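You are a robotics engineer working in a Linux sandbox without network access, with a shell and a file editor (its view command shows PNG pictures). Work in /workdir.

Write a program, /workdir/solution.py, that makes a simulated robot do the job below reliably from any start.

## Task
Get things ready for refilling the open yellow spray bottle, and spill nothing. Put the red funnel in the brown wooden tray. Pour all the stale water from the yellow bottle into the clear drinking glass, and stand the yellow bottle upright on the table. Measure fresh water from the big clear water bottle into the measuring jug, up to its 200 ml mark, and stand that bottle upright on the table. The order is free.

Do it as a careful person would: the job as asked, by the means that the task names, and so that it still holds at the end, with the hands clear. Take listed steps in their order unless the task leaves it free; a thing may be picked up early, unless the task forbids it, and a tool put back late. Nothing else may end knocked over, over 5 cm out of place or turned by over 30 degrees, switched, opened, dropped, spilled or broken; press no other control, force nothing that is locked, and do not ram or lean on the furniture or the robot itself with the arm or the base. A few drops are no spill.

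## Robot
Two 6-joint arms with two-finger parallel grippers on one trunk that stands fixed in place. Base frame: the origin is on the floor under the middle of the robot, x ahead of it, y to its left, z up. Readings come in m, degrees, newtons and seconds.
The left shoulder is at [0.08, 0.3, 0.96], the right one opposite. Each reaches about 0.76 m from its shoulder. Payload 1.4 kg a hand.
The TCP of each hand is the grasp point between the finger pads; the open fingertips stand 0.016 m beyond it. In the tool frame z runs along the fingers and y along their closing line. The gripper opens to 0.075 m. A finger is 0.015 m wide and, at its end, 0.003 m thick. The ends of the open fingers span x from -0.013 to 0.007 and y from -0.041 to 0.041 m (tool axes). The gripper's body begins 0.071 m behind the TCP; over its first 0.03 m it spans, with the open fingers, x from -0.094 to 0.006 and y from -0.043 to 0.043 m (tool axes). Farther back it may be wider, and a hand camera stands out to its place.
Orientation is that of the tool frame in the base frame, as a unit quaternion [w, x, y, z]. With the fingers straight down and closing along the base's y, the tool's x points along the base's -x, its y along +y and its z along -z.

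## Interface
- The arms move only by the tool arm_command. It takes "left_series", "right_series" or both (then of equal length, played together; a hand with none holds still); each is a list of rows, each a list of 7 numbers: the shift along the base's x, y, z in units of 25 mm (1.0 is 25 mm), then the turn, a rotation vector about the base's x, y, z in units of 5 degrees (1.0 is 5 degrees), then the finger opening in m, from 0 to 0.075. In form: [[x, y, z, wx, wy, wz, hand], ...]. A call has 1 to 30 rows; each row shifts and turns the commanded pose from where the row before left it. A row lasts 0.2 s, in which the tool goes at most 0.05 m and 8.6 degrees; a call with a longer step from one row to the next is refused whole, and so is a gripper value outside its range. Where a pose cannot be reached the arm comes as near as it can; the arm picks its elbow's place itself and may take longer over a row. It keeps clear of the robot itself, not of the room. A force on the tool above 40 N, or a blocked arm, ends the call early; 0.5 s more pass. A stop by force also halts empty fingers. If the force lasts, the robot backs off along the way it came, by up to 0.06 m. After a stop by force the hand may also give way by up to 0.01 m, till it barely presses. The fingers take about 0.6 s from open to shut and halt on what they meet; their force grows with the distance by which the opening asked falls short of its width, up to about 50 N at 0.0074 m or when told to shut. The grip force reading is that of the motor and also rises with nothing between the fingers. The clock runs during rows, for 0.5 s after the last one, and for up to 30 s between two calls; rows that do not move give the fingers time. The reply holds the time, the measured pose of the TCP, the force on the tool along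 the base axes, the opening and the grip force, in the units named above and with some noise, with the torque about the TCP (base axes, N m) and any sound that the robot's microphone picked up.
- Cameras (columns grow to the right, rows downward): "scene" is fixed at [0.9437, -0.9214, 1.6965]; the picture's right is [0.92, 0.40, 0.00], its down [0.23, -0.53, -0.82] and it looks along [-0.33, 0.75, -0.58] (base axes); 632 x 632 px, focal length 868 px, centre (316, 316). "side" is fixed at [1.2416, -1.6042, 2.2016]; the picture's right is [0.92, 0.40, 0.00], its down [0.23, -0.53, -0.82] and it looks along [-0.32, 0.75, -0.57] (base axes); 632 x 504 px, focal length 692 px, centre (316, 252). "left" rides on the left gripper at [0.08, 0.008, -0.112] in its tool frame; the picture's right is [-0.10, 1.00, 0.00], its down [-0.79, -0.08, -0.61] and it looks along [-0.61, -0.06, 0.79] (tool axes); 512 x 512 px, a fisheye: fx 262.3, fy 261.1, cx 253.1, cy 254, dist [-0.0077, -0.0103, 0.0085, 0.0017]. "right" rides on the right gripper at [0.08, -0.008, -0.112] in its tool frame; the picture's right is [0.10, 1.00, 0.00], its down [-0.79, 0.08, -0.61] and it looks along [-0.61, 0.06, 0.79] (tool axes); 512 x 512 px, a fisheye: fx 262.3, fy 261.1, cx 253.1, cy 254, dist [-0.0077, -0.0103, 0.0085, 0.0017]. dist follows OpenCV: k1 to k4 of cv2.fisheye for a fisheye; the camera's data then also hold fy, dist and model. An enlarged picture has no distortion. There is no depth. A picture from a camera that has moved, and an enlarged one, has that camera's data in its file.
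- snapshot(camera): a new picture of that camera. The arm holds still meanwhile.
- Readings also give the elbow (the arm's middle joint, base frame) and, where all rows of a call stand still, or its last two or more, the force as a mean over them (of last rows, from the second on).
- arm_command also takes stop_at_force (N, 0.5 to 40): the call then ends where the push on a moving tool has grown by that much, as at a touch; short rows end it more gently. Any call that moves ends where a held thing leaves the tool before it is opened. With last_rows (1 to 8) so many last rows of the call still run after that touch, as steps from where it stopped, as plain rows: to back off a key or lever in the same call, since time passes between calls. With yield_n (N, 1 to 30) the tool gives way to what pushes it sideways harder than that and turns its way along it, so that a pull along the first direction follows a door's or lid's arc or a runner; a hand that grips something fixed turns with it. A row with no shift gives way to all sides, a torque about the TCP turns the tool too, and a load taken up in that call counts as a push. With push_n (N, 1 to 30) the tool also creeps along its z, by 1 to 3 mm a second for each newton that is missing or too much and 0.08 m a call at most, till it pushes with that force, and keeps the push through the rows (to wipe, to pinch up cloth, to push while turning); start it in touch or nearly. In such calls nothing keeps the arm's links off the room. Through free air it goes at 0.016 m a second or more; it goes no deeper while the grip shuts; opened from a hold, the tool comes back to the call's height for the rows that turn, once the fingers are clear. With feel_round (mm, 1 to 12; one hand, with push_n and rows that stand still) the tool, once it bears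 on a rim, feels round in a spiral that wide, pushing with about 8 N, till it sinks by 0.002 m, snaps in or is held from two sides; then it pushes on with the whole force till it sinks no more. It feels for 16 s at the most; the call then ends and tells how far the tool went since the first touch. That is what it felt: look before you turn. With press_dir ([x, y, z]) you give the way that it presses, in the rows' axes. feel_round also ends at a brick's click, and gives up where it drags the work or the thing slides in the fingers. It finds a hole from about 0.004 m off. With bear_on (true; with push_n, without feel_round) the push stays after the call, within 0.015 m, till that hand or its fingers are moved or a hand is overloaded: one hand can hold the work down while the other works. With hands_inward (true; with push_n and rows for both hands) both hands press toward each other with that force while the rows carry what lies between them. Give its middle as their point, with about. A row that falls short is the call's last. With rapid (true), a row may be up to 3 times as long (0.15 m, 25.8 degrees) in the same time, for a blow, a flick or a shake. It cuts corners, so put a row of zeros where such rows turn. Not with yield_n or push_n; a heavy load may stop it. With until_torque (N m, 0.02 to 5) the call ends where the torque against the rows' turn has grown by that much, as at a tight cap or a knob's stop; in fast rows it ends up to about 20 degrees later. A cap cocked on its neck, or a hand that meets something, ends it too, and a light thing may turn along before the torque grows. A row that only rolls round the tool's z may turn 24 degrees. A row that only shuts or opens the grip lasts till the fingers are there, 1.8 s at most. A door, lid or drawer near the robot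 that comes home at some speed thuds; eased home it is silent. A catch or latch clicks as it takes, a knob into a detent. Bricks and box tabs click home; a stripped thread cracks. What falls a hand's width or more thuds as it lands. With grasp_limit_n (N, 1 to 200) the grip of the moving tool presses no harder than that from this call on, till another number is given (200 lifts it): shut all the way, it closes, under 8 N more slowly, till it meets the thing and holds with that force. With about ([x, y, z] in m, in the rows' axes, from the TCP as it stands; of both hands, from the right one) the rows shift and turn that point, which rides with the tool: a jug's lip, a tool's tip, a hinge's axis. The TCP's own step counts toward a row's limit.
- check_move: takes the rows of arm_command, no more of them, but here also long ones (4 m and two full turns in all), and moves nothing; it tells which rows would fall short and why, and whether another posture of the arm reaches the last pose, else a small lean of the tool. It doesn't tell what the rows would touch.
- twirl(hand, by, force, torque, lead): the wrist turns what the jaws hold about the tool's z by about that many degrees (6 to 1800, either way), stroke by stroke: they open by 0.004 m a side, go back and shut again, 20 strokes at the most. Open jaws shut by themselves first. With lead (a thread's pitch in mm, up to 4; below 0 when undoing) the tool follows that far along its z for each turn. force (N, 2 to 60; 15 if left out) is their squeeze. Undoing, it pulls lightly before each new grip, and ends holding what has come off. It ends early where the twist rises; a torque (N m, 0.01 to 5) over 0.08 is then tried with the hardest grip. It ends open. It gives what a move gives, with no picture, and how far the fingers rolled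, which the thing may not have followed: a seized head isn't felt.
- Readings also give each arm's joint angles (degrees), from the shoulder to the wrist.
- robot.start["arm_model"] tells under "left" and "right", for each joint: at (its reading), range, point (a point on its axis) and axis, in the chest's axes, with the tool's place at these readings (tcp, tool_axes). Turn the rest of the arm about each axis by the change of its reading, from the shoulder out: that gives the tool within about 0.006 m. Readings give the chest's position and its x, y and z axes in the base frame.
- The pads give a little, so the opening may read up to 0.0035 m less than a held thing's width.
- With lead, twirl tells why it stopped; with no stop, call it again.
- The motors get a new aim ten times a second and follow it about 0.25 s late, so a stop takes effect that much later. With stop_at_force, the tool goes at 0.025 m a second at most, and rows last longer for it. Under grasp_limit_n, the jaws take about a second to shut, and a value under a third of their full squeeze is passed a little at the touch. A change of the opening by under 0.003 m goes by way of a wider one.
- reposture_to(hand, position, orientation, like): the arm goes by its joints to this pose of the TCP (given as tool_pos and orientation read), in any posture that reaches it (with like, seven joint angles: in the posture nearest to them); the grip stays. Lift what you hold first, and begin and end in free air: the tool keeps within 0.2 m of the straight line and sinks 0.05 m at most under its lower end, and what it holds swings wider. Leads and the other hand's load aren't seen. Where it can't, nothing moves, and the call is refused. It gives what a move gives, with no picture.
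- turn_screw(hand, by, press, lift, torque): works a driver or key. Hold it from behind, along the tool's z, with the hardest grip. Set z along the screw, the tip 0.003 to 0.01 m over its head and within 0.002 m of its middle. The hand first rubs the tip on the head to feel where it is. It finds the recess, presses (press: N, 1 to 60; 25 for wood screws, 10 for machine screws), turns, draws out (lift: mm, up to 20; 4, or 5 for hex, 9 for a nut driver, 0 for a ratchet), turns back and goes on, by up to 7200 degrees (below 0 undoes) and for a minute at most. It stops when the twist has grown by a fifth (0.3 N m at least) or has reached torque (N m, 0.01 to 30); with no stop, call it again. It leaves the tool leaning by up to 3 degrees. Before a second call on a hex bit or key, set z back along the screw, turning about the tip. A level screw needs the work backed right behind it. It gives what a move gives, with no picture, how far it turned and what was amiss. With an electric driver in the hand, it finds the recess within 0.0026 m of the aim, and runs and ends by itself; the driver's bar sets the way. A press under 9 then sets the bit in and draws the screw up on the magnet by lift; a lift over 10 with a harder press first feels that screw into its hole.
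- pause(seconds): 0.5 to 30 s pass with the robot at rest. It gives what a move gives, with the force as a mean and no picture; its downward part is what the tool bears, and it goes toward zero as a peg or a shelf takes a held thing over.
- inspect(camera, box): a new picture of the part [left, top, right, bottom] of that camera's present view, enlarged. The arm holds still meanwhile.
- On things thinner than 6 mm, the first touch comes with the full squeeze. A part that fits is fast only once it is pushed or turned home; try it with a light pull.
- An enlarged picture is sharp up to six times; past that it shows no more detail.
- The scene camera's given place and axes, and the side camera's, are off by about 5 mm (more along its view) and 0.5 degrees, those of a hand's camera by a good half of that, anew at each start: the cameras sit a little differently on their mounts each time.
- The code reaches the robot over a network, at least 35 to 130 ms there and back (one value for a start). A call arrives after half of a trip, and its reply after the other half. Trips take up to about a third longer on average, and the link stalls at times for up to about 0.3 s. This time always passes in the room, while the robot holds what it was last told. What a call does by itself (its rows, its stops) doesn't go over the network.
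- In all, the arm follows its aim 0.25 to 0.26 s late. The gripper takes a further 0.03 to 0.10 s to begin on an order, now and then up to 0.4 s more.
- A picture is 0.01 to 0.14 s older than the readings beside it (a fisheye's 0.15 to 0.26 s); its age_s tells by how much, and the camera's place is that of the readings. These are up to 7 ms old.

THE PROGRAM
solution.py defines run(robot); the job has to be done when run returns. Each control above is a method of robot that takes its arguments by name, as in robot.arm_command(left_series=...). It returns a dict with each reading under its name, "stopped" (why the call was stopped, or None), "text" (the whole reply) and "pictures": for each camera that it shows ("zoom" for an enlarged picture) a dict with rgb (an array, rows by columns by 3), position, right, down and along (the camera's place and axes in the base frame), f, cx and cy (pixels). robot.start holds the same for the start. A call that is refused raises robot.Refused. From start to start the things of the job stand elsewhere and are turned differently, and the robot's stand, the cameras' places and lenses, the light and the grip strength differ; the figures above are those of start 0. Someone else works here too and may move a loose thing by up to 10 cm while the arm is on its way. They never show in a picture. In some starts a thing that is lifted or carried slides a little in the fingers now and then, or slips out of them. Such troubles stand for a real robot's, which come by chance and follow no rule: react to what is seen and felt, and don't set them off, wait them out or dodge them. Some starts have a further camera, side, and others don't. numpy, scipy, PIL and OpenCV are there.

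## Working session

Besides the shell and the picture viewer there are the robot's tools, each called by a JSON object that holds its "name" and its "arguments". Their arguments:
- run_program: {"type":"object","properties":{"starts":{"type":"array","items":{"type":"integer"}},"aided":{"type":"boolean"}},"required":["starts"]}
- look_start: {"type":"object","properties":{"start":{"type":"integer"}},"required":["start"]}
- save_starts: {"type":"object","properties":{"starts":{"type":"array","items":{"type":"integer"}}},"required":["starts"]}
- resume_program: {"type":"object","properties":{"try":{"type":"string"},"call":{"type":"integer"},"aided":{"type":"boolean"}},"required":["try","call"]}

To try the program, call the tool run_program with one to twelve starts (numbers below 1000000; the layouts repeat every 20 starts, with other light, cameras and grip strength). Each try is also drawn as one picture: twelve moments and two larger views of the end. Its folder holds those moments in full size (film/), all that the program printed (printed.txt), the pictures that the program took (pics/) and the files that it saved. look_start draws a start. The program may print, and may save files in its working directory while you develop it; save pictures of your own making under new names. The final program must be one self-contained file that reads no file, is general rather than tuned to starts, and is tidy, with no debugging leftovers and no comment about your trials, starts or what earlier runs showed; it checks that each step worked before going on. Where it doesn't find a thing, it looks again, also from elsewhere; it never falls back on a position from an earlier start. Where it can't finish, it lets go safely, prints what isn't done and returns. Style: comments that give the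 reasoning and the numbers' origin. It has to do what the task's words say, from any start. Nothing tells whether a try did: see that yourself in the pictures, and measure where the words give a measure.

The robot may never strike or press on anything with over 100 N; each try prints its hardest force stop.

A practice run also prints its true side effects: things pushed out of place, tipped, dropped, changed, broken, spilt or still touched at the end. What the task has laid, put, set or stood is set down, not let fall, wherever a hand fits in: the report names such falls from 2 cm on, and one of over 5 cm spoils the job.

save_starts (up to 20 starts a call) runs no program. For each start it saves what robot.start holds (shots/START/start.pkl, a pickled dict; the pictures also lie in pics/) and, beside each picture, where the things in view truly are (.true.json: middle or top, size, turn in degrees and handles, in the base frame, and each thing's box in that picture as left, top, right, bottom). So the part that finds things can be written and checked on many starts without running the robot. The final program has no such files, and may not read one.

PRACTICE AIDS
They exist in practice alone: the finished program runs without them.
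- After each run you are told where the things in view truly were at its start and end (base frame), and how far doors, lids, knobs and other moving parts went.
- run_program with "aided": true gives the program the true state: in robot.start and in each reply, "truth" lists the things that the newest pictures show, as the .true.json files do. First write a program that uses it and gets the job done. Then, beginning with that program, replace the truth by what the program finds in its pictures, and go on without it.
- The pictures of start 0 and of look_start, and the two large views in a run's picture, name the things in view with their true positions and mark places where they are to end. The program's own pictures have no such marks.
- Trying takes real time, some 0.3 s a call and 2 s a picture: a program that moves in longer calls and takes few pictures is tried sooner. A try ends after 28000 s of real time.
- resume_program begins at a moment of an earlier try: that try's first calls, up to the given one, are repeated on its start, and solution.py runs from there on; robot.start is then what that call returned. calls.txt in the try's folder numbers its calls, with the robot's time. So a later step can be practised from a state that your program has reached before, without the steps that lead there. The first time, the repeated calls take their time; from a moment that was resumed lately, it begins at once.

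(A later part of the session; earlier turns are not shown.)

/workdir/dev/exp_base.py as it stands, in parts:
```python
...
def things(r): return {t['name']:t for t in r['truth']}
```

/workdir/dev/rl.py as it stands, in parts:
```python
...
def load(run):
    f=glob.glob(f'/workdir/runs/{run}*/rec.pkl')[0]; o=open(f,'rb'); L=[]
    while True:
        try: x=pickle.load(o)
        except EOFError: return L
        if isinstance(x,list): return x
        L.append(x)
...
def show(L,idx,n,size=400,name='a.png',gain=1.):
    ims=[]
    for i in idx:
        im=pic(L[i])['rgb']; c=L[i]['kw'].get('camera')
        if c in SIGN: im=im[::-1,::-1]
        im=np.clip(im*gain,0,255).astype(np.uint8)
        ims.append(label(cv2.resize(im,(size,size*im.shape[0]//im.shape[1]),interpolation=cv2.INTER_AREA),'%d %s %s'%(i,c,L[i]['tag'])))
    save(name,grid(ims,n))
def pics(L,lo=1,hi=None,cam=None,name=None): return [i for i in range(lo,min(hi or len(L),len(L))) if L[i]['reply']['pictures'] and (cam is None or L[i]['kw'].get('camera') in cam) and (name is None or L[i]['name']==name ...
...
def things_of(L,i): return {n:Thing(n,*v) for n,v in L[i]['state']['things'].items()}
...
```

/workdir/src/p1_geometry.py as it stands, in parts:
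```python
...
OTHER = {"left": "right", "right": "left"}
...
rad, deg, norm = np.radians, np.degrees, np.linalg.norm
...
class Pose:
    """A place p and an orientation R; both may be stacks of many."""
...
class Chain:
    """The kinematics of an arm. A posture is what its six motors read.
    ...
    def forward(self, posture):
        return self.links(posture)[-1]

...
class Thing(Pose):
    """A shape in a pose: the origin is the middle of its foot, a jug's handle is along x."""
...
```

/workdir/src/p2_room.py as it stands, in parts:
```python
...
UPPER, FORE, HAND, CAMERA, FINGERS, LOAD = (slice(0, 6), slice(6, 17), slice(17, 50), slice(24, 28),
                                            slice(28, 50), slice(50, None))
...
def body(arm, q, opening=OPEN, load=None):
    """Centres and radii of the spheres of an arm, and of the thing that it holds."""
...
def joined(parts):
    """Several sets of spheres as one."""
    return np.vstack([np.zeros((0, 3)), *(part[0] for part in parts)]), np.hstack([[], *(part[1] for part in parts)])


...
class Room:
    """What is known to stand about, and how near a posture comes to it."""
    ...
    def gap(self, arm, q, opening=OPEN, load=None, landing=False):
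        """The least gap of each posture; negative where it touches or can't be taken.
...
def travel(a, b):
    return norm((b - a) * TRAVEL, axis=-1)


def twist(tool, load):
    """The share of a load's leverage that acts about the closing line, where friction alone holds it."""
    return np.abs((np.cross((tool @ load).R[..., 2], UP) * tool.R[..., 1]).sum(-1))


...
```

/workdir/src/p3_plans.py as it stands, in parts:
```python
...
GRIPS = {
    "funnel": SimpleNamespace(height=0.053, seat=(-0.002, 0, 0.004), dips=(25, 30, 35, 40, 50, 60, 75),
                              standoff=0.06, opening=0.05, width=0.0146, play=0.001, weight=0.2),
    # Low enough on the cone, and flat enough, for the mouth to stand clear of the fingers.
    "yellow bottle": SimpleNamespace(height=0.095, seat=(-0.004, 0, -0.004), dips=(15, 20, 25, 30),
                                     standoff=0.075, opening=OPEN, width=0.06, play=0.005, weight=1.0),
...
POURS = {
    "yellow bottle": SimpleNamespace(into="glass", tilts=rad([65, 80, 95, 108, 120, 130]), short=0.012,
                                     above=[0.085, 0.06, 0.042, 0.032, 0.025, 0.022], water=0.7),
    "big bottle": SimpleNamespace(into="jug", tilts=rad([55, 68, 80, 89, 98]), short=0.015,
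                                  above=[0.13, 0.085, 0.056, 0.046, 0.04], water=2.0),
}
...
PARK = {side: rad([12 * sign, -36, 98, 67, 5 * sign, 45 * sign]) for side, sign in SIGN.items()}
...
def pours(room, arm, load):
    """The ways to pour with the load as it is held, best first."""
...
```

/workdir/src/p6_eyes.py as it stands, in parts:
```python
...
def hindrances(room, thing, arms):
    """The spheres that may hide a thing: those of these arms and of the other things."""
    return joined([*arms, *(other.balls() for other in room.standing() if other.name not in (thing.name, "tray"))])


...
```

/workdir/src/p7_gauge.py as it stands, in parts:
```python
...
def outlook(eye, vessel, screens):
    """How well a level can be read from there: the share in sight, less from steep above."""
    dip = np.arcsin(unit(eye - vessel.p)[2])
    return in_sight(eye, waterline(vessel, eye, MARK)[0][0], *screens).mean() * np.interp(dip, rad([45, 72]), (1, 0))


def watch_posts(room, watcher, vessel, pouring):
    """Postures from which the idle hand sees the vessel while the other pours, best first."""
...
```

```bash
cd /workdir/dev; export OMP_NUM_THREADS=1
python - <<'E'
from rl import *
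L=load('032_start103')
I=[i for i in pics(L,255,336)]
print([(i,L[i]['name'][:4],L[i]['kw']['camera']) for i in I])
I2=[i for i in pics(L,495,506)]
print([(i,L[i]['name'][:4],L[i]['kw']['camera']) for i in I2])
show(L,[264,265,266,272,326,330,334]+I2[:5],4,450)
E
sed -n '/== pour l big/,/== measure/p' ../runs/032_start103/log.txt | cut -c1-200 | head -60
```

```text
[(265, 'snap', 'scene'), (266, 'snap', 'left'), (267, 'snap', 'right'), (268, 'insp', 'scene'), (269, 'insp', 'scene'), (272, 'insp', 'right'), (275, 'insp', 'right'), (278, 'insp', 'right'), (281, 'insp', 'right'), (284, 'insp', 'right'), (287, 'insp', 'right'), (290, 'insp', 'right'), (293, 'insp', 'right'), (296, 'insp', 'right'), (299, 'insp', 'right'), (302, 'insp', 'right'), (305, 'insp', 'right'), (308, 'insp', 'right'), (311, 'insp', 'right'), (314, 'insp', 'right'), (318, 'insp', 'right'), (322, 'insp', 'right'), (326, 'insp', 'right'), (330, 'insp', 'right'), (334, 'insp', 'right')]
[(501, 'snap', 'scene'), (502, 'snap', 'left'), (503, 'snap', 'right'), (504, 'insp', 'scene')]
232 257s == pour l big wall 867
232 257s    way l 4 goal [-55  22 126 -53 -28 -55] gap 56
250 272s      hand l ok blur 6>1 [ 2.7 -1.7 -3.6] d 5.0 0.8 j0.58/0.8 t0.52/1.0 f0.33/1.0 y0.60/0.8
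251 272s      hand r ok blur 1>1 [ 3.4 -2.  -0.7] d 0.1 0.0 j0.41/0.7 g0.66/0.6 t0.62/0.9 f0.69/1.0
252 272s      load 0.62 d [ 4.1 -0.6 -1.6] tilt 54.8 > 54.1 w 0.0661
252 272s    way r 2 goal [-12 -36  98  67  -5 -45] gap 73
266 284s      hand l ok blur 4>1 [ 2.5 -1.7 -3.8] d 2.6 0.5 j0.84/0.5 t0.56/0.6 y0.50/0.4
267 284s      hand r ok blur 1>1 [ 3.4 -2.  -0.7] d 0.2 0.0 j0.29/0.6 g0.83/0.3 t0.60/0.9 f0.67/1.0 y0.28/0.4
268 284s      load 0.66 d [ 0.2 -0.9 -2.7] tilt 83.1 > 81.4 w 0.0661
272 287s    gauge ['right']
272 287s == measure l big wall 986
466 460s == pour l big wall 3620
466 460s    way l 3 goal [-58  36 111 -59 -49 -52] gap 51
472 465s      hand l NO blur 5>5 [ 3.5 -1.9 -3.8] d 0.0 0.0 
473 465s      hand r ok blur 1>1 [ 3.4 -2.  -0.8] d 0.0 0.0 j0.71/0.5 g0.70/1.0 t0.61/0.8 f0.65/0.4
486 476s      hand l ok blur 6>1 [ 3.2 -1.6 -3.5] d 3.4 0.6 j0.48/0.7 t0.56/1.0 f0.56/1.0 y0.55/1.0
487 476s      hand r ok blur 1>1 [ 3.4 -2.  -0.8] d 0.1 0.0 j0.65/0.4 g0.94/0.3 t0.50/0.7 f0.75/1.0
488 476s      load 0.69 d [ 3.2  0.  -4.3] tilt 56.3 > 55.1 w 0.065
488 476s    way r 2 goal [-12 -36  98  67  -5 -45] gap 73
502 488s      hand l ok blur 4>1 [ 2.8 -1.7 -3.5] d 3.1 0.4 j0.71/0.4 g0.71/0.5 t0.63/0.7 f0.70/0.8 y0.34/0.3
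503 488s      hand r ok blur 1>1 [ 3.4 -2.  -0.8] d 0.3 0.1 j0.53/0.4 t0.55/0.6 f0.32/0.8 y0.59/0.2
504 488s      load 0.70 d [ 0.4 -0.   0.2] tilt 82.6 > 82.4 w 0.065
505 489s !! __init__ no camera sees into the jug 
512 496s == clear_hands  wall 3756
512 496s == put l big wall 3756
512 496s    way l 3 goal [-60  27 109 -45  -6   1] gap 50
529 508s      hand l NO blur 5>5 [ 2.8 -1.7 -3.5] d 0.0 0.0 
530 508s      hand r ok blur 1>1 [ 3.4 -2.  -0.8] d 0.2 0.0 j0.72/0.4 g0.69/1.0 t0.65/0.7 f0.26/0.6
531 508s      load 0.69 d [-2.7 -1.1  2.8] tilt 0.0 > 0.5 w 0.065
543 520s      lowered: foot 2.0 tilt 1.6
546 523s      hand l ok blur 7>1 [ 2.7 -2.1 -3.8] d 3.6 0.5 b0.58/0.7
552 530s      hand l ok blur 3>1 [ 3.1 -2.1 -3.8] d 2.4 0.4 j0.14/0.3 t0.50/0.3 b0.80/0.8
553 530s    err {} 
553 530s    way l 4 goal [ 12 -36  98  67   5  45] gap 71
556 532s      hand l ok blur 2>1 [ 3.3 -2.1 -3.8] d 1.9 0.2 b0.85/0.7
559 534s      hand l ok blur 2>1 [ 3.3 -2.1 -3.8] d 0.4 0.0 b0.81/0.5
560 534s      hand r ok blur 1>1 [ 3.4 -2.  -0.8] d 0.2 0.0 j0.69/1.0 g0.67/0.9 t0.57/1.0 f0.75/1.0 y0.53/0.9 b0.74/0.9
563 537s      hand l ok blur 3>2 [ 3.3 -2.  -3.9] d 2.7 0.4 b0.72/0.5
566 539s      hand l ok blur 3>1 [ 3.2 -1.7 -3.7] d 2.5 0.2 j0.72/0.3 t0.41/0.4 b0.51/0.3
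567 539s      hand r ok blur 1>1 [ 3.4 -2.  -0.7] d 0.1 0.0 j0.67/1.0 g0.74/1.0 t0.57/1.0 f0.73/1.0 y0.53/1.0 b0.75/0.9
570 542s      hand l ok blur 3>1 [ 3.1 -1.6 -3.5] d 0.7 0.2 j0.66/0.6 t0.57/1.0 f0.73/1.0 y0.47/0.3 b0.50/0.2
571 542s      hand r ok blur 1>1 [ 3.4 -2.  -0.7] d 0.1 0.0 j0.69/1.0 g0.69/1.0 t0.57/1.0 f0.73/1.0 y0.53/1.0 b0.76/0.9
574 545s      hand l ok blur 2>1 [ 3.4 -1.6 -3.4] d 2.9 0.3 j0.68/1.0 g0.88/0.5 t0.56/1.0 f0.71/1.0 y0.41/1.0 b0.74/0.5
577 548s      hand l ok blur 2>1 [ 3.3 -1.6 -3.4] d 0.8 0.2 j0.65/1.0 g0.82/1.0 t0.60/1.0 f0.69/1.0 y0.43/1.0 b0.73/1.0
577 548s == clear_hands  wall 3955
579 548s      hand l ok blur 1>1 [ 3.3 -1.6 -3.4] d 0.2 0.0 j0.65/1.0 g0.82/1.0 t0.59/1.0 f0.68/1.0 y0.42/1.0 b0.73/1.0
579 548s == take big bottle wall 3961
579 548s    way l 5 goal [-62  27 134 -74  -8   3] gap 27
582 552s      hand l ok blur 2>1 [ 3.1 -1.5 -3.4] d 0.8 0.1 j0.67/1.0 g0.82/1.0 t0.59/1.0 f0.66/1.0 y0.39/1.0 b0.75/0.7
585 555s      hand l ok blur 2>1 [ 2.9 -1.2 -3.5] d 2.3 0.3 j0.72/1.0 g0.90/0.5 t0.64/1.0 f0.70/1.0 y0.27/0.5 b0.78/0.6
588 557s      hand l ok blur 2>1 [ 2.9 -1.1 -3.4] d 0.8 0.1 j0.78/1.0 t0.57/0.5 b0.72/0.9
589 557s      hand r ok blur 1>1 [ 3.5 -2.  -0.7] d 0.1 0.0 j0.68/1.0 g0.67/1.0 t0.57/1.0 f0.72/1.0 y0.55/1.0 b0.76/0.9
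592 560s      hand l ok blur 2>1 [ 3.1 -1.2 -3.5] d 1.5 0.3 b0.81/1.0
595 563s      hand l ok blur 2>1 [ 3.3 -1.3 -3.4] d 2.6 0.4 j0.38/0.3 t0.53/0.3 b0.75/0.8
598 566s      hand l ok blur 2>1 [ 3.4 -1.6 -3.6] d 0.8 0.1 j0.39/0.6 t0.43/0.5 b0.68/1.0
600 568s      hand l ok blur 2>1 [ 3.5 -1.6 -3.6] d 2.4 0.3 j0.28/0.4 t0.54/0.3 b0.79/0.9
603 570s      hand l ok blur 1>1 [ 3.5 -1.6 -3.6] d 0.4 0.0 j0.25/0.3 t0.58/0.3 b0.79/0.8
605 571s      hand l ok blur 1>1 [ 3.4 -1.6 -3.6] d 0.1 0.0 j0.22/0.3 t0.59/0.3 b0.79/0.8
609 575s      hand l ok blur 2>1 [ 3.4 -1.6 -3.6] d 3.3 0.4 b0.73/0.7
613 579s      hand l ok blur 3>1 [ 3.4 -1.7 -3.7] d 1.0 0.1 b0.63/0.6Traceback (most recent call last):
  File "<stdin>", line 7, in <module>
  File "/workdir/dev/rl.py", line 16, in show
    im=pic(L[i])['rgb']; c=L[i]['kw'].get('camera')
       ~~~^^^^^^
  File "/workdir/dev/rl.py", line 10, in pic
    P=e['reply']['pictures']; p=P[k] if k else next(iter(P.values())); return dict(p,rgb=cv2.imdecode(p['rgb'],cv2.IMREAD_COLOR))
                                               ~~~~^^^^^^^^^^^^^^^^^^
StopIteration
```

View /workdir/view/a.png

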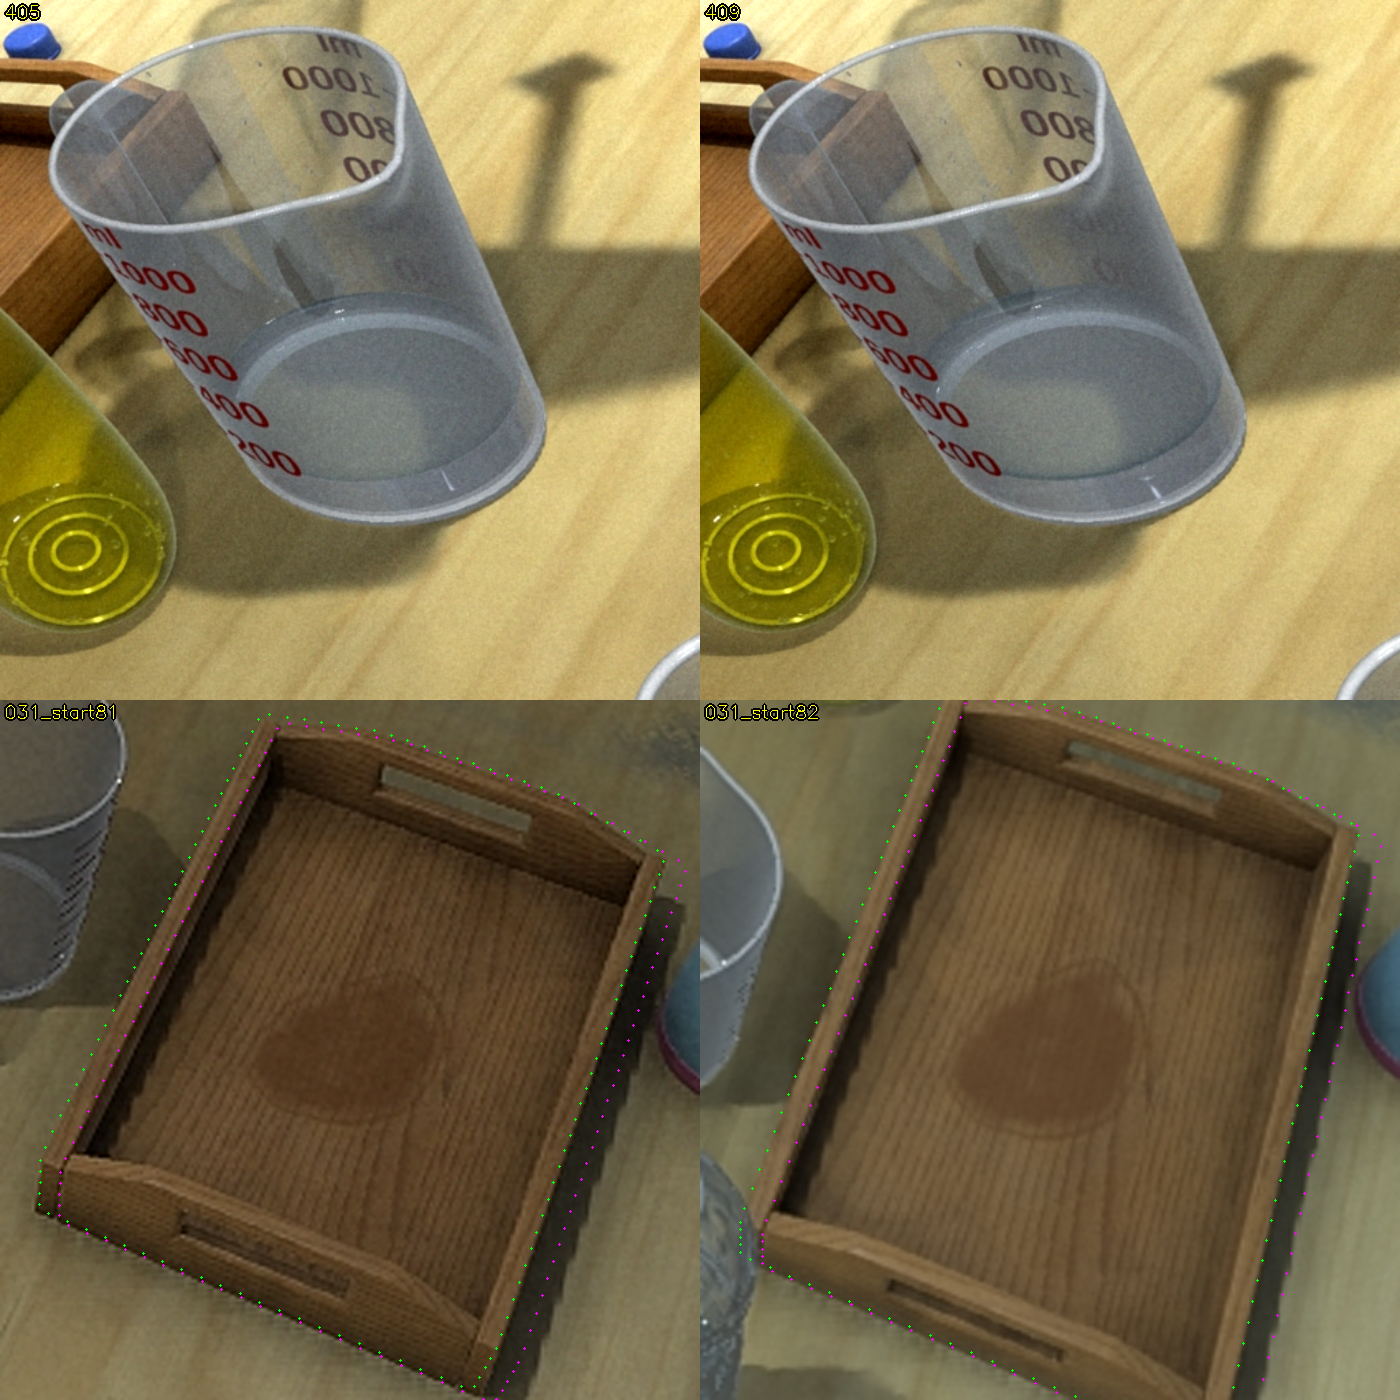

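```bash
cd /workdir/dev; export OMP_NUM_THREADS=1
python - <<'E'
from rl import *
L=load('032_start103')
J=pics(L,660,668,name='snapshot')
show(L,[265,267,272,330,334,501,503,504]+pics(L,660,672)[:1]+pics(L,660,672,cam=['right'])[:3],4,450)
E
sed -n '/^631 .*== pour l big/,/== measure/p' ../runs/032_start103/log.txt | cut -c1-200 | head -20
```

```text
631 591s == pour l big wall 4126
631 591s    way l 2 goal [-48  14 140 -60   2 -51] gap 58
639 598s      hand l ok blur 5>2 [ 3.5 -1.7 -3.8] d 3.0 0.3 t0.70/0.3
640 598s      hand r ok blur 1>1 [ 3.5 -2.  -0.7] d 0.1 0.0 j0.55/0.7 g0.63/0.7 t0.62/0.9 f0.75/1.0
640 598s      search gla 3 old 0.66/0.7 new 0.68 [-0.  2.  0.]
648 604s      hand l ok blur 3>1 [ 3.2 -1.2 -3.3] d 3.3 0.7 j0.44/0.8 t0.56/0.8 f0.37/1.0 y0.86/0.3
649 604s      hand r ok blur 1>1 [ 3.5 -2.  -0.7] d 0.0 0.0 j0.64/0.9 g0.68/0.6 t0.66/1.0 f0.78/1.0 y0.45/0.7
650 604s      load 0.62 d [-1.4 -1.2 -2. ] tilt 55.0 > 54.0 w 0.0642
650 604s    way r 2 goal [-12 -36  98  67  -5 -45] gap 73
663 615s      hand l ok blur 3>2 [ 3.  -1.6 -3.6] d 2.5 0.6 j0.75/0.5 t0.64/0.5 y0.65/0.7
664 615s      hand r ok blur 1>1 [ 3.5 -2.  -0.7] d 0.3 0.1 j0.59/0.9 g0.70/0.3 t0.64/1.0 f0.77/1.0 y0.39/0.8
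664 615s      search gla 3 old 0.75/0.3 new 0.76 [0. 1. 0.]
665 615s      load 0.62 d [-1.1  1.6 -2.7] tilt 83.2 > 82.3 w 0.0642
667 617s    gauge ['right', 'scene']
667 617s == measure l big wall 4220
```

View /workdir/view/a.png

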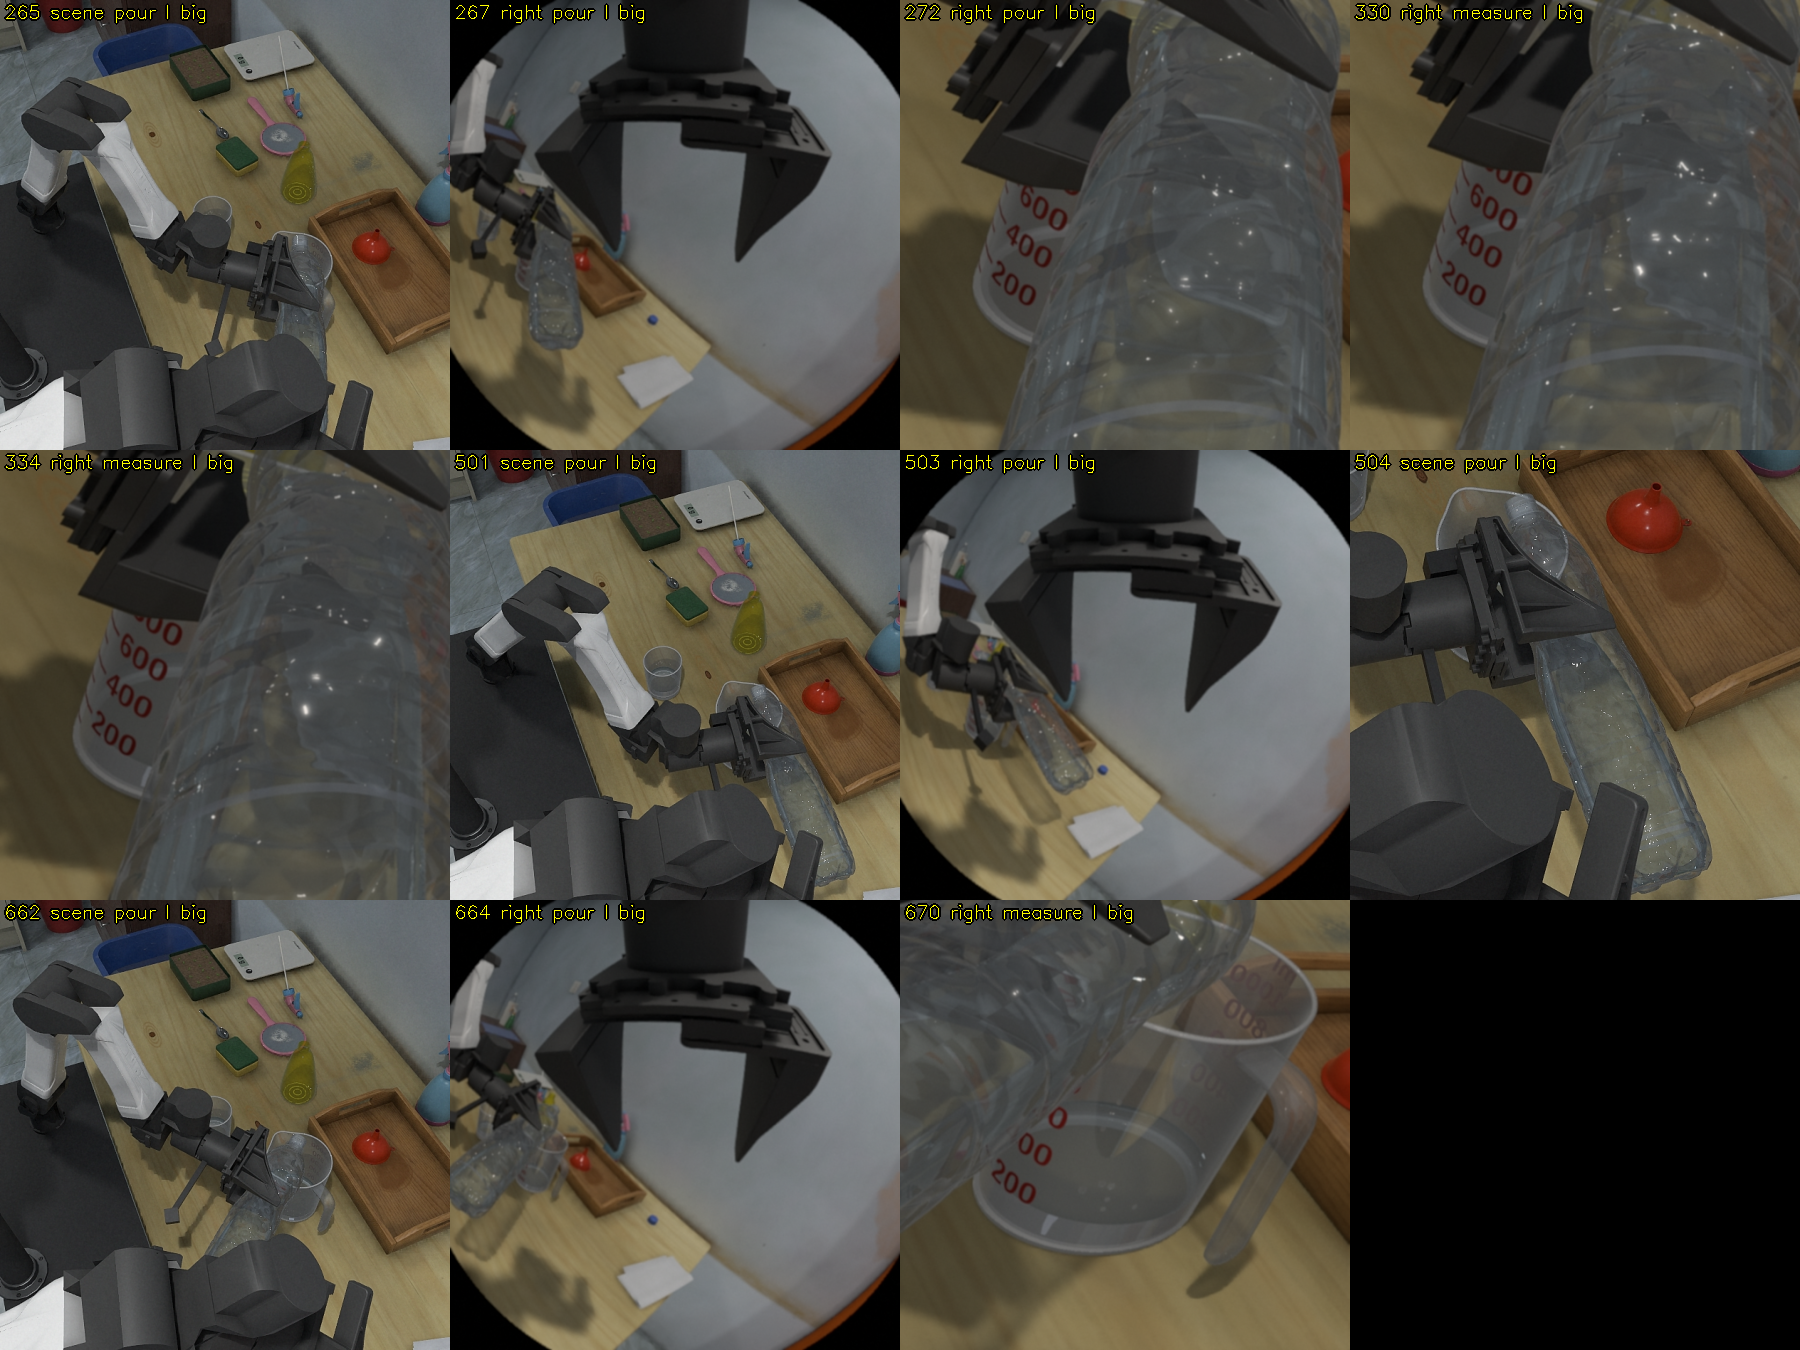

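```bash
cd /workdir/dev; export OMP_NUM_THREADS=1
cat > w1.py <<'E'
from rl import *
import sys,time
def setup(L,i):
    st=L[i]['state']; room=Room(); room.things=things_of(L,i); t=room.things['tray']; n=t.R[:,1]*np.sign(t.R[0,1]); room.wall=(n,n@t.p+.19)
    arms={}
    for h,a in st['arms'].items():
        c=Chain(h,np.array(a['errors'])); c.posture=np.array(a['read']); c.mount=Pose(*a['mount']); c.width=a['width']; c.load=a['load'] and Thing(*a['load']); arms[h]=c
    arm=next(a for a in arms.values() if a.load); w=arms[OTHER[arm.side]]
    room.arms={w.side:body(w,w.posture)}
    return room,arm,w,{n:Pose(*c) for n,c in st['fixed'].items()}
def own_of(w,q):
    c,r=body(w,q); k=np.r_[0:CAMERA.start,FINGERS]; return c[k],r[k]
if __name__=='__main__':
  for run,i in (('032_start103',233),('032_start103',467),('032_start103',632)):
    L=load(run); room,arm,w,fixed=setup(L,i); v=room.things['jug']
    ways=pours(room,arm,arm.load); ways.sort(key=lambda y: .15*travel(arm.posture,y.q[0])-y.value); print(run,i,len(ways))
    for y in ways[:14]+ways[14:200:12]:
        pouring=[body(arm,q,arm.width,arm.load) for q in y.q]; S=hindrances(room,v,pouring[-2:]); t0=time.time()
        P=watch_posts(room,w,v,pouring); t1=time.time()-t0
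        o=[outlook((w.forward(q)@w.mount).p,v,joined([S,own_of(w,q)])) for q in P]
        k=int(np.argmax(o))
        print('  val %.2f'%(y.value-.15*travel(arm.posture,y.q[0])),deg(y.style[:2]).round(),y.style[2],'park %.2f'%outlook((w.forward(w.posture)@w.mount).p,v,joined([S,own_of(w,w.posture)])),'scene %.2f'%outlook(fixed['scene'].p,v,joined([S,body(w,w.posture)])),'posts',len(P),'first %.2f best %.2f (travel %.2f)'%(o[0],o[k],travel(P[k],w.posture)),'%.2fs'%t1)
E
python w1.py
```

```text
032_start103 233 300
  val -0.15 [ 60. -82.] 0.015 park 0.25 scene 0.00 posts 2 first 0.69 best 0.69 (travel 0.61) 0.06s
  val -0.15 [ 53. -82.] 0.015 park 0.00 scene 0.04 posts 4 first 1.00 best 1.00 (travel 0.54) 0.03s
  val -0.15 [ 68. -82.] 0.015 park 0.49 scene 0.00 posts 1 first 0.49 best 0.49 (travel 0.00) 0.03s
  val -0.15 [ 45. -82.] 0.015 park 0.40 scene 0.14 posts 8 first 1.00 best 1.00 (travel 0.53) 0.03s
  val -0.16 [ 75. -82.] 0.015 park 0.36 scene 0.01 posts 1 first 0.36 best 0.36 (travel 0.00) 0.04s
  val -0.16 [ 38. -82.] 0.015 park 0.90 scene 0.22 posts 15 first 0.90 best 1.00 (travel 0.34) 0.04s
  val -0.17 [ 82. -82.] 0.015 park 0.42 scene 0.00 posts 1 first 0.42 best 0.42 (travel 0.00) 0.03s
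  val -0.17 [ 75. -90.] 0.015 park 0.28 scene 0.00 posts 1 first 0.28 best 0.28 (travel 0.00) 0.03s
  val -0.17 [ 82. -90.] 0.015 park 0.26 scene 0.00 posts 1 first 0.26 best 0.26 (travel 0.00) 0.03s
  val -0.18 [ 60. -82.] 0.0 park 0.18 scene 0.00 posts 3 first 0.95 best 0.95 (travel 0.54) 0.04s
  val -0.18 [ 53. -82.] 0.0 park 0.00 scene 0.04 posts 5 first 1.00 best 1.00 (travel 0.54) 0.03s
  val -0.18 [ 68. -90.] 0.015 park 0.49 scene 0.00 posts 1 first 0.49 best 0.49 (travel 0.00) 0.03s
  val -0.18 [ 68. -82.] 0.0 park 0.42 scene 0.00 posts 2 first 0.42 best 0.42 (travel 0.00) 0.03s
  val -0.18 [ 90. -90.] 0.015 park 0.70 scene 0.00 posts 1 first 0.70 best 0.70 (travel 0.00) 0.04s
  val -0.18 [-98.  82.] 0.015 park 1.00 scene 0.46 posts 123 first 1.00 best 1.00 (travel 0.00) 0.09s
  val -0.19 [ 60. -82.] 0.03 park 0.36 scene 0.00 posts 1 first 0.36 best 0.36 (travel 0.00) 0.03s
  val -0.20 [ 98. -90.] 0.015 park 0.82 scene 0.00 posts 1 first 0.82 best 0.82 (travel 0.00) 0.03s
  val -0.22 [ 82. -90.] 0.0 park 0.19 scene 0.00 posts 1 first 0.19 best 0.19 (travel 0.00) 0.03s
  val -0.23 [ 75. -75.] 0.015 park 0.57 scene 0.00 posts 1 first 0.57 best 0.57 (travel 0.00) 0.03s
  val -0.26 [ 45. -68.] 0.015 park 0.40 scene 0.14 posts 8 first 1.00 best 1.00 (travel 0.53) 0.04s
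  val -0.27 [ 98. -98.] 0.03 park 0.80 scene 0.00 posts 2 first 0.80 best 1.00 (travel 0.46) 0.04s
  val -0.29 [ 75. -75.] 0.03 park 0.75 scene 0.00 posts 1 first 0.75 best 0.75 (travel 0.00) 0.04s
  val -0.31 [ 82. -75.] 0.015 park 0.69 scene 0.00 posts 1 first 0.69 best 0.69 (travel 0.00) 0.04s
  val -0.33 [ 30. -68.] 0.015 park 1.00 scene 0.30 posts 20 first 1.00 best 1.00 (travel 0.00) 0.05s
  val -0.35 [112. -90.] 0.015 park 0.50 scene 0.09 posts 1 first 0.50 best 0.50 (travel 0.00) 0.04s
  val -0.38 [-90.  60.] 0.015 park 1.00 scene 0.46 posts 112 first 1.00 best 1.00 (travel 0.00) 0.08s
  val -0.40 [-53.  75.] 0.03 park 1.00 scene 0.45 posts 36 first 1.00 best 1.00 (travel 0.00) 0.07s
  val -0.42 [-75.  75.] 0.03 park 1.00 scene 0.46 posts 85 first 1.00 best 1.00 (travel 0.00) 0.09s
  val -0.44 [ 68. -60.] 0.015 park 0.83 scene 0.00 posts 1 first 0.83 best 0.83 (travel 0.00) 0.05s
  val -0.46 [ 68. -60.] 0.0 park 0.51 scene 0.00 posts 2 first 0.51 best 0.51 (travel 0.00) 0.05s
032_start103 467 300
  val -0.15 [ 60. -82.] 0.015 park 0.23 scene 0.00 posts 2 first 0.69 best 0.69 (travel 0.61) 0.05s
  val -0.15 [ 53. -82.] 0.015 park 0.00 scene 0.04 posts 4 first 1.00 best 1.00 (travel 0.53) 0.04s
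  val -0.15 [ 68. -82.] 0.015 park 0.47 scene 0.00 posts 1 first 0.47 best 0.47 (travel 0.00) 0.04s
  val -0.16 [ 45. -82.] 0.015 park 0.42 scene 0.14 posts 8 first 1.00 best 1.00 (travel 0.53) 0.04s
  val -0.16 [ 75. -82.] 0.015 park 0.31 scene 0.00 posts 1 first 0.31 best 0.31 (travel 0.00) 0.06s
  val -0.16 [ 38. -82.] 0.015 park 0.91 scene 0.22 posts 15 first 0.91 best 1.00 (travel 0.34) 0.04s
  val -0.16 [ 82. -90.] 0.015 park 0.30 scene 0.00 posts 1 first 0.30 best 0.30 (travel 0.00) 0.03s
  val -0.16 [ 75. -90.] 0.015 park 0.25 scene 0.00 posts 1 first 0.25 best 0.25 (travel 0.00) 0.03s
  val -0.17 [ 90. -90.] 0.015 park 0.71 scene 0.00 posts 1 first 0.71 best 0.71 (travel 0.00) 0.04s
  val -0.17 [ 82. -82.] 0.015 park 0.40 scene 0.00 posts 1 first 0.40 best 0.40 (travel 0.00) 0.03s
  val -0.17 [ 68. -90.] 0.015 park 0.48 scene 0.00 posts 1 first 0.48 best 0.48 (travel 0.00) 0.03s
  val -0.18 [ 60. -82.] 0.0 park 0.17 scene 0.00 posts 3 first 0.95 best 0.95 (travel 0.53) 0.03s
  val -0.18 [ 75. -90.] 0.03 park 0.40 scene 0.00 posts 1 first 0.40 best 0.40 (travel 0.00) 0.03s
  val -0.18 [ 68. -82.] 0.0 park 0.41 scene 0.00 posts 2 first 0.41 best 0.41 (travel 0.00) 0.07s
  val -0.18 [ 53. -82.] 0.0 park 0.00 scene 0.04 posts 5 first 1.00 best 1.00 (travel 0.53) 0.14s
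  val -0.19 [ 53. -82.] 0.03 park 0.00 scene 0.04 posts 4 first 1.00 best 1.00 (travel 0.53) 0.05s
  val -0.20 [ 38. -75.] 0.015 park 0.91 scene 0.22 posts 15 first 0.91 best 1.00 (travel 0.34) 0.05s
  val -0.22 [-98.  75.] 0.015 park 1.00 scene 0.46 posts 122 first 1.00 best 1.00 (travel 0.00) 0.09s
  val -0.24 [ 45. -75.] 0.03 park 0.46 scene 0.14 posts 7 first 1.00 best 1.00 (travel 0.53) 0.04s
  val -0.26 [ 75. -75.] 0.0 park 0.25 scene 0.00 posts 1 first 0.25 best 0.25 (travel 0.00) 0.03s
  val -0.27 [-98.  75.] 0.0 park 1.00 scene 0.46 posts 122 first 1.00 best 1.00 (travel 0.00) 0.08s
  val -0.29 [ 75. -75.] 0.03 park 0.72 scene 0.00 posts 1 first 0.72 best 0.72 (travel 0.00) 0.03s
  val -0.31 [ 82. -75.] 0.015 park 0.65 scene 0.00 posts 1 first 0.65 best 0.65 (travel 0.00) 0.03s
  val -0.33 [ 82. -75.] 0.0 park 0.38 scene 0.00 posts 1 first 0.38 best 0.38 (travel 0.00) 0.04s
  val -0.36 [-90.  68.] 0.0 park 1.00 scene 0.46 posts 113 first 1.00 best 1.00 (travel 0.00) 0.08s
  val -0.38 [ 82. -98.] 0.015 park 0.22 scene 0.00 posts 1 first 0.22 best 0.22 (travel 0.00) 0.03s
  val -0.40 [ 75. -68.] 0.015 park 0.65 scene 0.00 posts 1 first 0.65 best 0.65 (travel 0.00) 0.03s
  val -0.43 [105. -90.] 0.0 park 0.47 scene 0.09 posts 1 first 0.47 best 0.47 (travel 0.00) 0.04s
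  val -0.45 [ 38. -53.] 0.015 park 0.91 scene 0.21 posts 14 first 0.91 best 1.00 (travel 0.34) 0.04s
  val -0.47 [  7. -90.] 0.03 park 1.00 scene 0.46 posts 51 first 1.00 best 1.00 (travel 0.00) 0.05s
032_start103 632 300
  val -0.15 [ 60. -82.] 0.015 park 0.22 scene 0.00 posts 2 first 0.69 best 0.69 (travel 0.61) 0.10s
  val -0.15 [ 68. -82.] 0.015 park 0.46 scene 0.00 posts 1 first 0.46 best 0.46 (travel 0.00) 0.03s
  val -0.15 [ 53. -82.] 0.015 park 0.00 scene 0.04 posts 4 first 1.00 best 1.00 (travel 0.54) 0.04s
  val -0.15 [ 82. -90.] 0.015 park 0.28 scene 0.00 posts 1 first 0.28 best 0.28 (travel 0.00) 0.03s
  val -0.15 [ 75. -90.] 0.015 park 0.25 scene 0.00 posts 1 first 0.25 best 0.25 (travel 0.00) 0.03s
  val -0.16 [ 45. -82.] 0.015 park 0.41 scene 0.14 posts 8 first 1.00 best 1.00 (travel 0.53) 0.04s
  val -0.16 [ 75. -82.] 0.015 park 0.31 scene 0.00 posts 1 first 0.31 best 0.31 (travel 0.00) 0.04s
  val -0.16 [ 90. -90.] 0.015 park 0.70 scene 0.00 posts 1 first 0.70 best 0.70 (travel 0.00) 0.03s
  val -0.16 [ 68. -90.] 0.015 park 0.46 scene 0.00 posts 1 first 0.46 best 0.46 (travel 0.00) 0.04s
  val -0.16 [ 38. -82.] 0.015 park 0.91 scene 0.22 posts 15 first 0.91 best 1.00 (travel 0.34) 0.05s
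  val -0.17 [ 82. -90.] 0.0 park 0.18 scene 0.00 posts 1 first 0.18 best 0.18 (travel 0.00) 0.04s
  val -0.17 [ 90. -90.] 0.0 park 0.45 scene 0.00 posts 1 first 0.45 best 0.45 (travel 0.00) 0.04s
  val -0.17 [ 75. -90.] 0.0 park 0.29 scene 0.00 posts 1 first 0.29 best 0.29 (travel 0.00) 0.04s
  val -0.17 [ 82. -82.] 0.015 park 0.37 scene 0.00 posts 1 first 0.37 best 0.37 (travel 0.00) 0.03s
  val -0.18 [ 75. -90.] 0.03 park 0.41 scene 0.01 posts 1 first 0.41 best 0.41 (travel 0.00) 0.04s
  val -0.19 [-90.  82.] 0.015 park 1.00 scene 0.46 posts 114 first 1.00 best 1.00 (travel 0.00) 0.07s
  val -0.20 [ 45. -82.] 0.03 park 0.45 scene 0.14 posts 7 first 1.00 best 1.00 (travel 0.53) 0.04s
  val -0.22 [ 90. -82.] 0.0 park 0.67 scene 0.00 posts 1 first 0.67 best 0.67 (travel 0.00) 0.04s
  val -0.24 [ 45. -75.] 0.03 park 0.45 scene 0.14 posts 7 first 1.00 best 1.00 (travel 0.53) 0.04s
  val -0.26 [ 68. -75.] 0.03 park 0.94 scene 0.00 posts 1 first 0.94 best 0.94 (travel 0.00) 0.04s
  val -0.28 [ 60. -68.] 0.015 park 0.32 scene 0.00 posts 2 first 0.69 best 0.69 (travel 0.61) 0.04s
  val -0.29 [-90.  68.] 0.015 park 1.00 scene 0.46 posts 113 first 1.00 best 1.00 (travel 0.00) 0.09s
  val -0.31 [ 68. -68.] 0.015 park 0.65 scene 0.00 posts 1 first 0.65 best 0.65 (travel 0.00) 0.07s
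  val -0.33 [ 30. -68.] 0.03 park 1.00 scene 0.31 posts 20 first 1.00 best 1.00 (travel 0.00) 0.04s
  val -0.36 [-90.  68.] 0.0 park 1.00 scene 0.46 posts 113 first 1.00 best 1.00 (travel 0.00) 0.09s
  val -0.38 [-90.  60.] 0.015 park 1.00 scene 0.46 posts 115 first 1.00 best 1.00 (travel 0.00) 0.09s
  val -0.40 [ 53. -60.] 0.03 park 0.00 scene 0.02 posts 4 first 1.00 best 1.00 (travel 0.54) 0.04s
  val -0.43 [-98.  60.] 0.0 park 1.00 scene 0.46 posts 122 first 1.00 best 1.00 (travel 0.00) 0.09s
  val -0.45 [ 38. -53.] 0.015 park 0.91 scene 0.21 posts 15 first 0.91 best 1.00 (travel 0.34) 0.04s
  val -0.47 [-68.  75.] 0.03 park 1.00 scene 0.46 posts 74 first 1.00 best 1.00 (travel 0.00) 0.08s
```

```bash
cd /workdir/dev; export OMP_NUM_THREADS=1
cat > w2.py <<'E'
from w1 import *
runs=sorted(glob.glob('/workdir/runs/03[12]_start*'))
for r in runs:
    run=os.path.basename(r); L=load(run)
    for tag in ('yel','big'):
        i=next(k for k,e in enumerate(L) if e['tag'].startswith('pour') and e['tag'].endswith(tag))-1
        room,arm,w,fixed=setup(L,i); v=room.things[POURS[arm.load.name].into]; w.posture=PARK[w.side]; room.arms={w.side:body(w,w.posture)}
        ways=pours(room,arm,arm.load); t0=time.time()
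        eyes=[(w.forward(w.posture)@w.mount).p,*(c.p for c in fixed.values())]
        for y in ways:
            S=hindrances(room,v,[body(arm,q,arm.width,arm.load) for q in y.q[-3:]]); y.o=[outlook(e,v,S) for e in eyes]; y.v=y.value-.15*travel(arm.posture,y.q[0])
        t1=time.time()-t0
        def d(y):
            pouring=[body(arm,q,arm.width,arm.load) for q in y.q]; S=hindrances(room,v,pouring[-2:]); P=watch_posts(room,w,v,pouring)
            return '%.2f %s gap%3.0f tw%.2f o%s post %.2f/%.2f'%(y.v,deg(y.style[:2]).round().astype(int),1000*room.gap(arm,y.q,GRIPS[arm.load.name].width,arm.load).min(),twist(arm.forward(y.q),arm.load).max(),np.round(y.o,1),outlook((w.forward(P[0])@w.mount).p,v,joined([S,own_of(w,P[0])])),travel(P[0],w.posture))
        a=max(ways,key=lambda y:y.v); b=max(ways,key=lambda y:y.v+.15*max(y.o))
        print(run[9:],tag,arm.side[0],d(a),'' if a is b else '-> '+d(b),flush=True)
print(t1)
E
timeout 570 python w2.py
```

```text
69 yel r -0.36 [105 -30] gap 26 tw0.86 o[1.  0.5 0.1] post 1.00/0.00 
69 big r -0.16 [120 -82] gap 39 tw0.13 o[1.  0.2 0.4] post 1.00/0.00 
70 yel l -0.34 [-105   15] gap 37 tw0.96 o[1.  0.8 0.5] post 1.00/0.45 
70 big r -0.17 [112 -82] gap 34 tw0.13 o[1. 0. 0.] post 1.00/0.00 
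71 yel l -0.36 [-112    0] gap 33 tw1.00 o[1.  0.1] post 1.00/0.00 
71 big l -0.17 [ 82 -90] gap 33 tw0.00 o[0.6 0.5] post 0.81/0.00 -> -0.18 [ 30 -82] gap 39 tw0.13 o[1.  0.5] post 1.00/0.00
72 yel l -0.43 [-128    7] gap 36 tw0.99 o[1. 1. 0.] post 1.00/0.44 
72 big l -0.21 [105 -90] gap 33 tw0.00 o[1.  0.1 0. ] post 1.00/0.00 
73 yel l -0.34 [-82  38] gap 36 tw0.79 o[1.  0.9] post 1.00/0.00 
73 big l -0.16 [ 82 -90] gap 34 tw0.00 o[0.5 0.3] post 0.62/0.00 -> -0.19 [ 82 -90] gap 46 tw0.00 o[1.  0.3] post 1.00/0.00
74 yel l -0.41 [-135    0] gap 35 tw1.00 o[1.  0.5 1. ] post 1.00/0.43 
74 big l -0.17 [ 45 -82] gap 39 tw0.13 o[0.1 1.  1. ] post 0.69/0.35 
76 yel l -0.37 [-112    7] gap 30 tw0.99 o[0.6 0.6] post 1.00/0.87 -> -0.38 [68 -7] gap 30 tw0.99 o[1.  0.7] post 1.00/0.72
76 big l -0.17 [ 38 -82] gap 34 tw0.14 o[0.7 0.3] post 1.00/0.37 -> -0.17 [ 30 -82] gap 34 tw0.14 o[1.  0.3] post 1.00/0.00
78 yel l -0.33 [-98  22] gap 30 tw0.92 o[1.  0.9] post 1.00/0.00 
78 big l -0.16 [ 53 -82] gap 39 tw0.13 o[0.  0.6] post 1.00/0.60 -> -0.18 [ 30 -82] gap 36 tw0.13 o[1.  0.6] post 1.00/0.00
81 yel l -0.36 [-112    0] gap 34 tw1.00 o[1.  0.9] post 1.00/0.54 
81 big l -0.15 [ 60 -82] gap 39 tw0.14 o[0.6 0.8] post 0.71/0.00 -> -0.15 [ 68 -82] gap 39 tw0.14 o[1.  0.8] post 1.00/0.00
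82 yel l -0.33 [-90  15] gap 34 tw0.96 o[1.  0.4] post 1.00/0.00 
82 big r -0.18 [-30  82] gap 34 tw0.13 o[1.  0.3] post 1.00/0.00 
86 yel l -0.38 [-112    0] gap 33 tw1.00 o[1. 0.] post 1.00/0.72 
86 big l -0.15 [ 60 -82] gap 39 tw0.13 o[0.4 0.2] post 0.51/0.00 -> -0.16 [ 30 -82] gap 39 tw0.13 o[1.  0.4] post 1.00/0.00
95 yel l -0.37 [-120    7] gap 31 tw0.99 o[0.5 0. ] post 1.00/0.50 -> -0.38 [60  0] gap 34 tw1.00 o[1.  0.1] post 1.00/0.00
95 big l -0.17 [ 98 -90] gap 33 tw0.00 o[1. 0.] post 1.00/0.00 
100 yel r -0.34 [105 -22] gap 32 tw0.92 o[1.  0.2 0.1] post 1.00/0.00 
100 big r -0.14 [105 -82] gap 39 tw0.13 o[0.9 0.2 0. ] post 0.89/0.00 
101 yel l -0.37 [-112    0] gap 32 tw1.00 o[1.  1.  0.1] post 1.00/0.47 
101 big l -0.18 [ 68 -82] gap 33 tw0.14 o[1.  0.8 0.7] post 1.00/0.00 
102 yel l -0.33 [ 68 -15] gap 35 tw0.96 o[1. 1.] post 1.00/0.00 
102 big r -0.17 [ 90 -82] gap 34 tw0.13 o[1.  0.3] post 1.00/0.00 
103 yel l -0.33 [ 60 -15] gap 37 tw0.96 o[1.  0.1] post 1.00/0.00 
103 big l -0.15 [ 60 -82] gap 39 tw0.13 o[0.2 0. ] post 0.69/0.62 -> -0.18 [-90  82] gap 35 tw0.13 o[1.  0.5] post 1.00/0.00
104 yel l -0.37 [-98   7] gap 31 tw0.99 o[1. 0.] post 1.00/0.00 
104 big l -0.16 [ 68 -90] gap 34 tw0.00 o[0.7 0. ] post 0.89/0.00 -> -0.17 [ 30 -82] gap 39 tw0.13 o[1. 0.] post 1.00/0.00
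105 yel l -0.33 [-98  22] gap 31 tw0.92 o[1.  0.7 0.5] post 1.00/0.00 
105 big r -0.16 [-22  82] gap 39 tw0.13 o[1.  0.3 0.5] post 1.00/0.00 
106 yel l -0.37 [-112    0] gap 34 tw1.00 o[1.  0.7 0. ] post 1.00/0.72 
106 big l -0.15 [ 60 -82] gap 39 tw0.13 o[0.4 0.4 0. ] post 0.52/0.00 -> -0.15 [ 68 -82] gap 39 tw0.13 o[0.9 0.4 0. ] post 1.00/0.00
107 yel l -0.36 [-112    0] gap 35 tw1.00 o[0.8 1. ] post 1.00/0.48 
107 big l -0.17 [ 75 -90] gap 33 tw0.00 o[0.3 0.6] post 0.64/0.00 -> -0.18 [ 30 -82] gap 39 tw0.13 o[1.  0.7] post 1.00/0.00
108 yel l -0.33 [-98  22] gap 31 tw0.92 o[1.  0.8] post 1.00/0.00 
108 big l -0.18 [ 82 -90] gap 33 tw0.00 o[0.6 0.3] post 0.70/0.00 -> -0.19 [ 22 -82] gap 39 tw0.13 o[1. 1.] post 1.00/0.00
109 yel r -0.34 [105 -30] gap 28 tw0.86 o[1.  0.2] post 1.00/0.00 
109 big r -0.16 [120 -82] gap 39 tw0.13 o[1.  0.3] post 1.00/0.00 
110 yel l -0.34 [-105   15] gap 37 tw0.96 o[1. 1.] post 1.00/0.46 
110 big r -0.17 [112 -82] gap 33 tw0.13 o[1. 0.] post 1.00/0.00 
111 yel l -0.36 [-112    0] gap 33 tw1.00 o[1.  0.  0.4] post 1.00/0.00 
111 big l -0.17 [ 82 -90] gap 33 tw0.01 o[0.6 0.9 0.4] post 0.77/0.00 -> -0.17 [ 60 -82] gap 39 tw0.12 o[0.6 0.9 1. ] post 0.72/0.00
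0.4446079730987549
```

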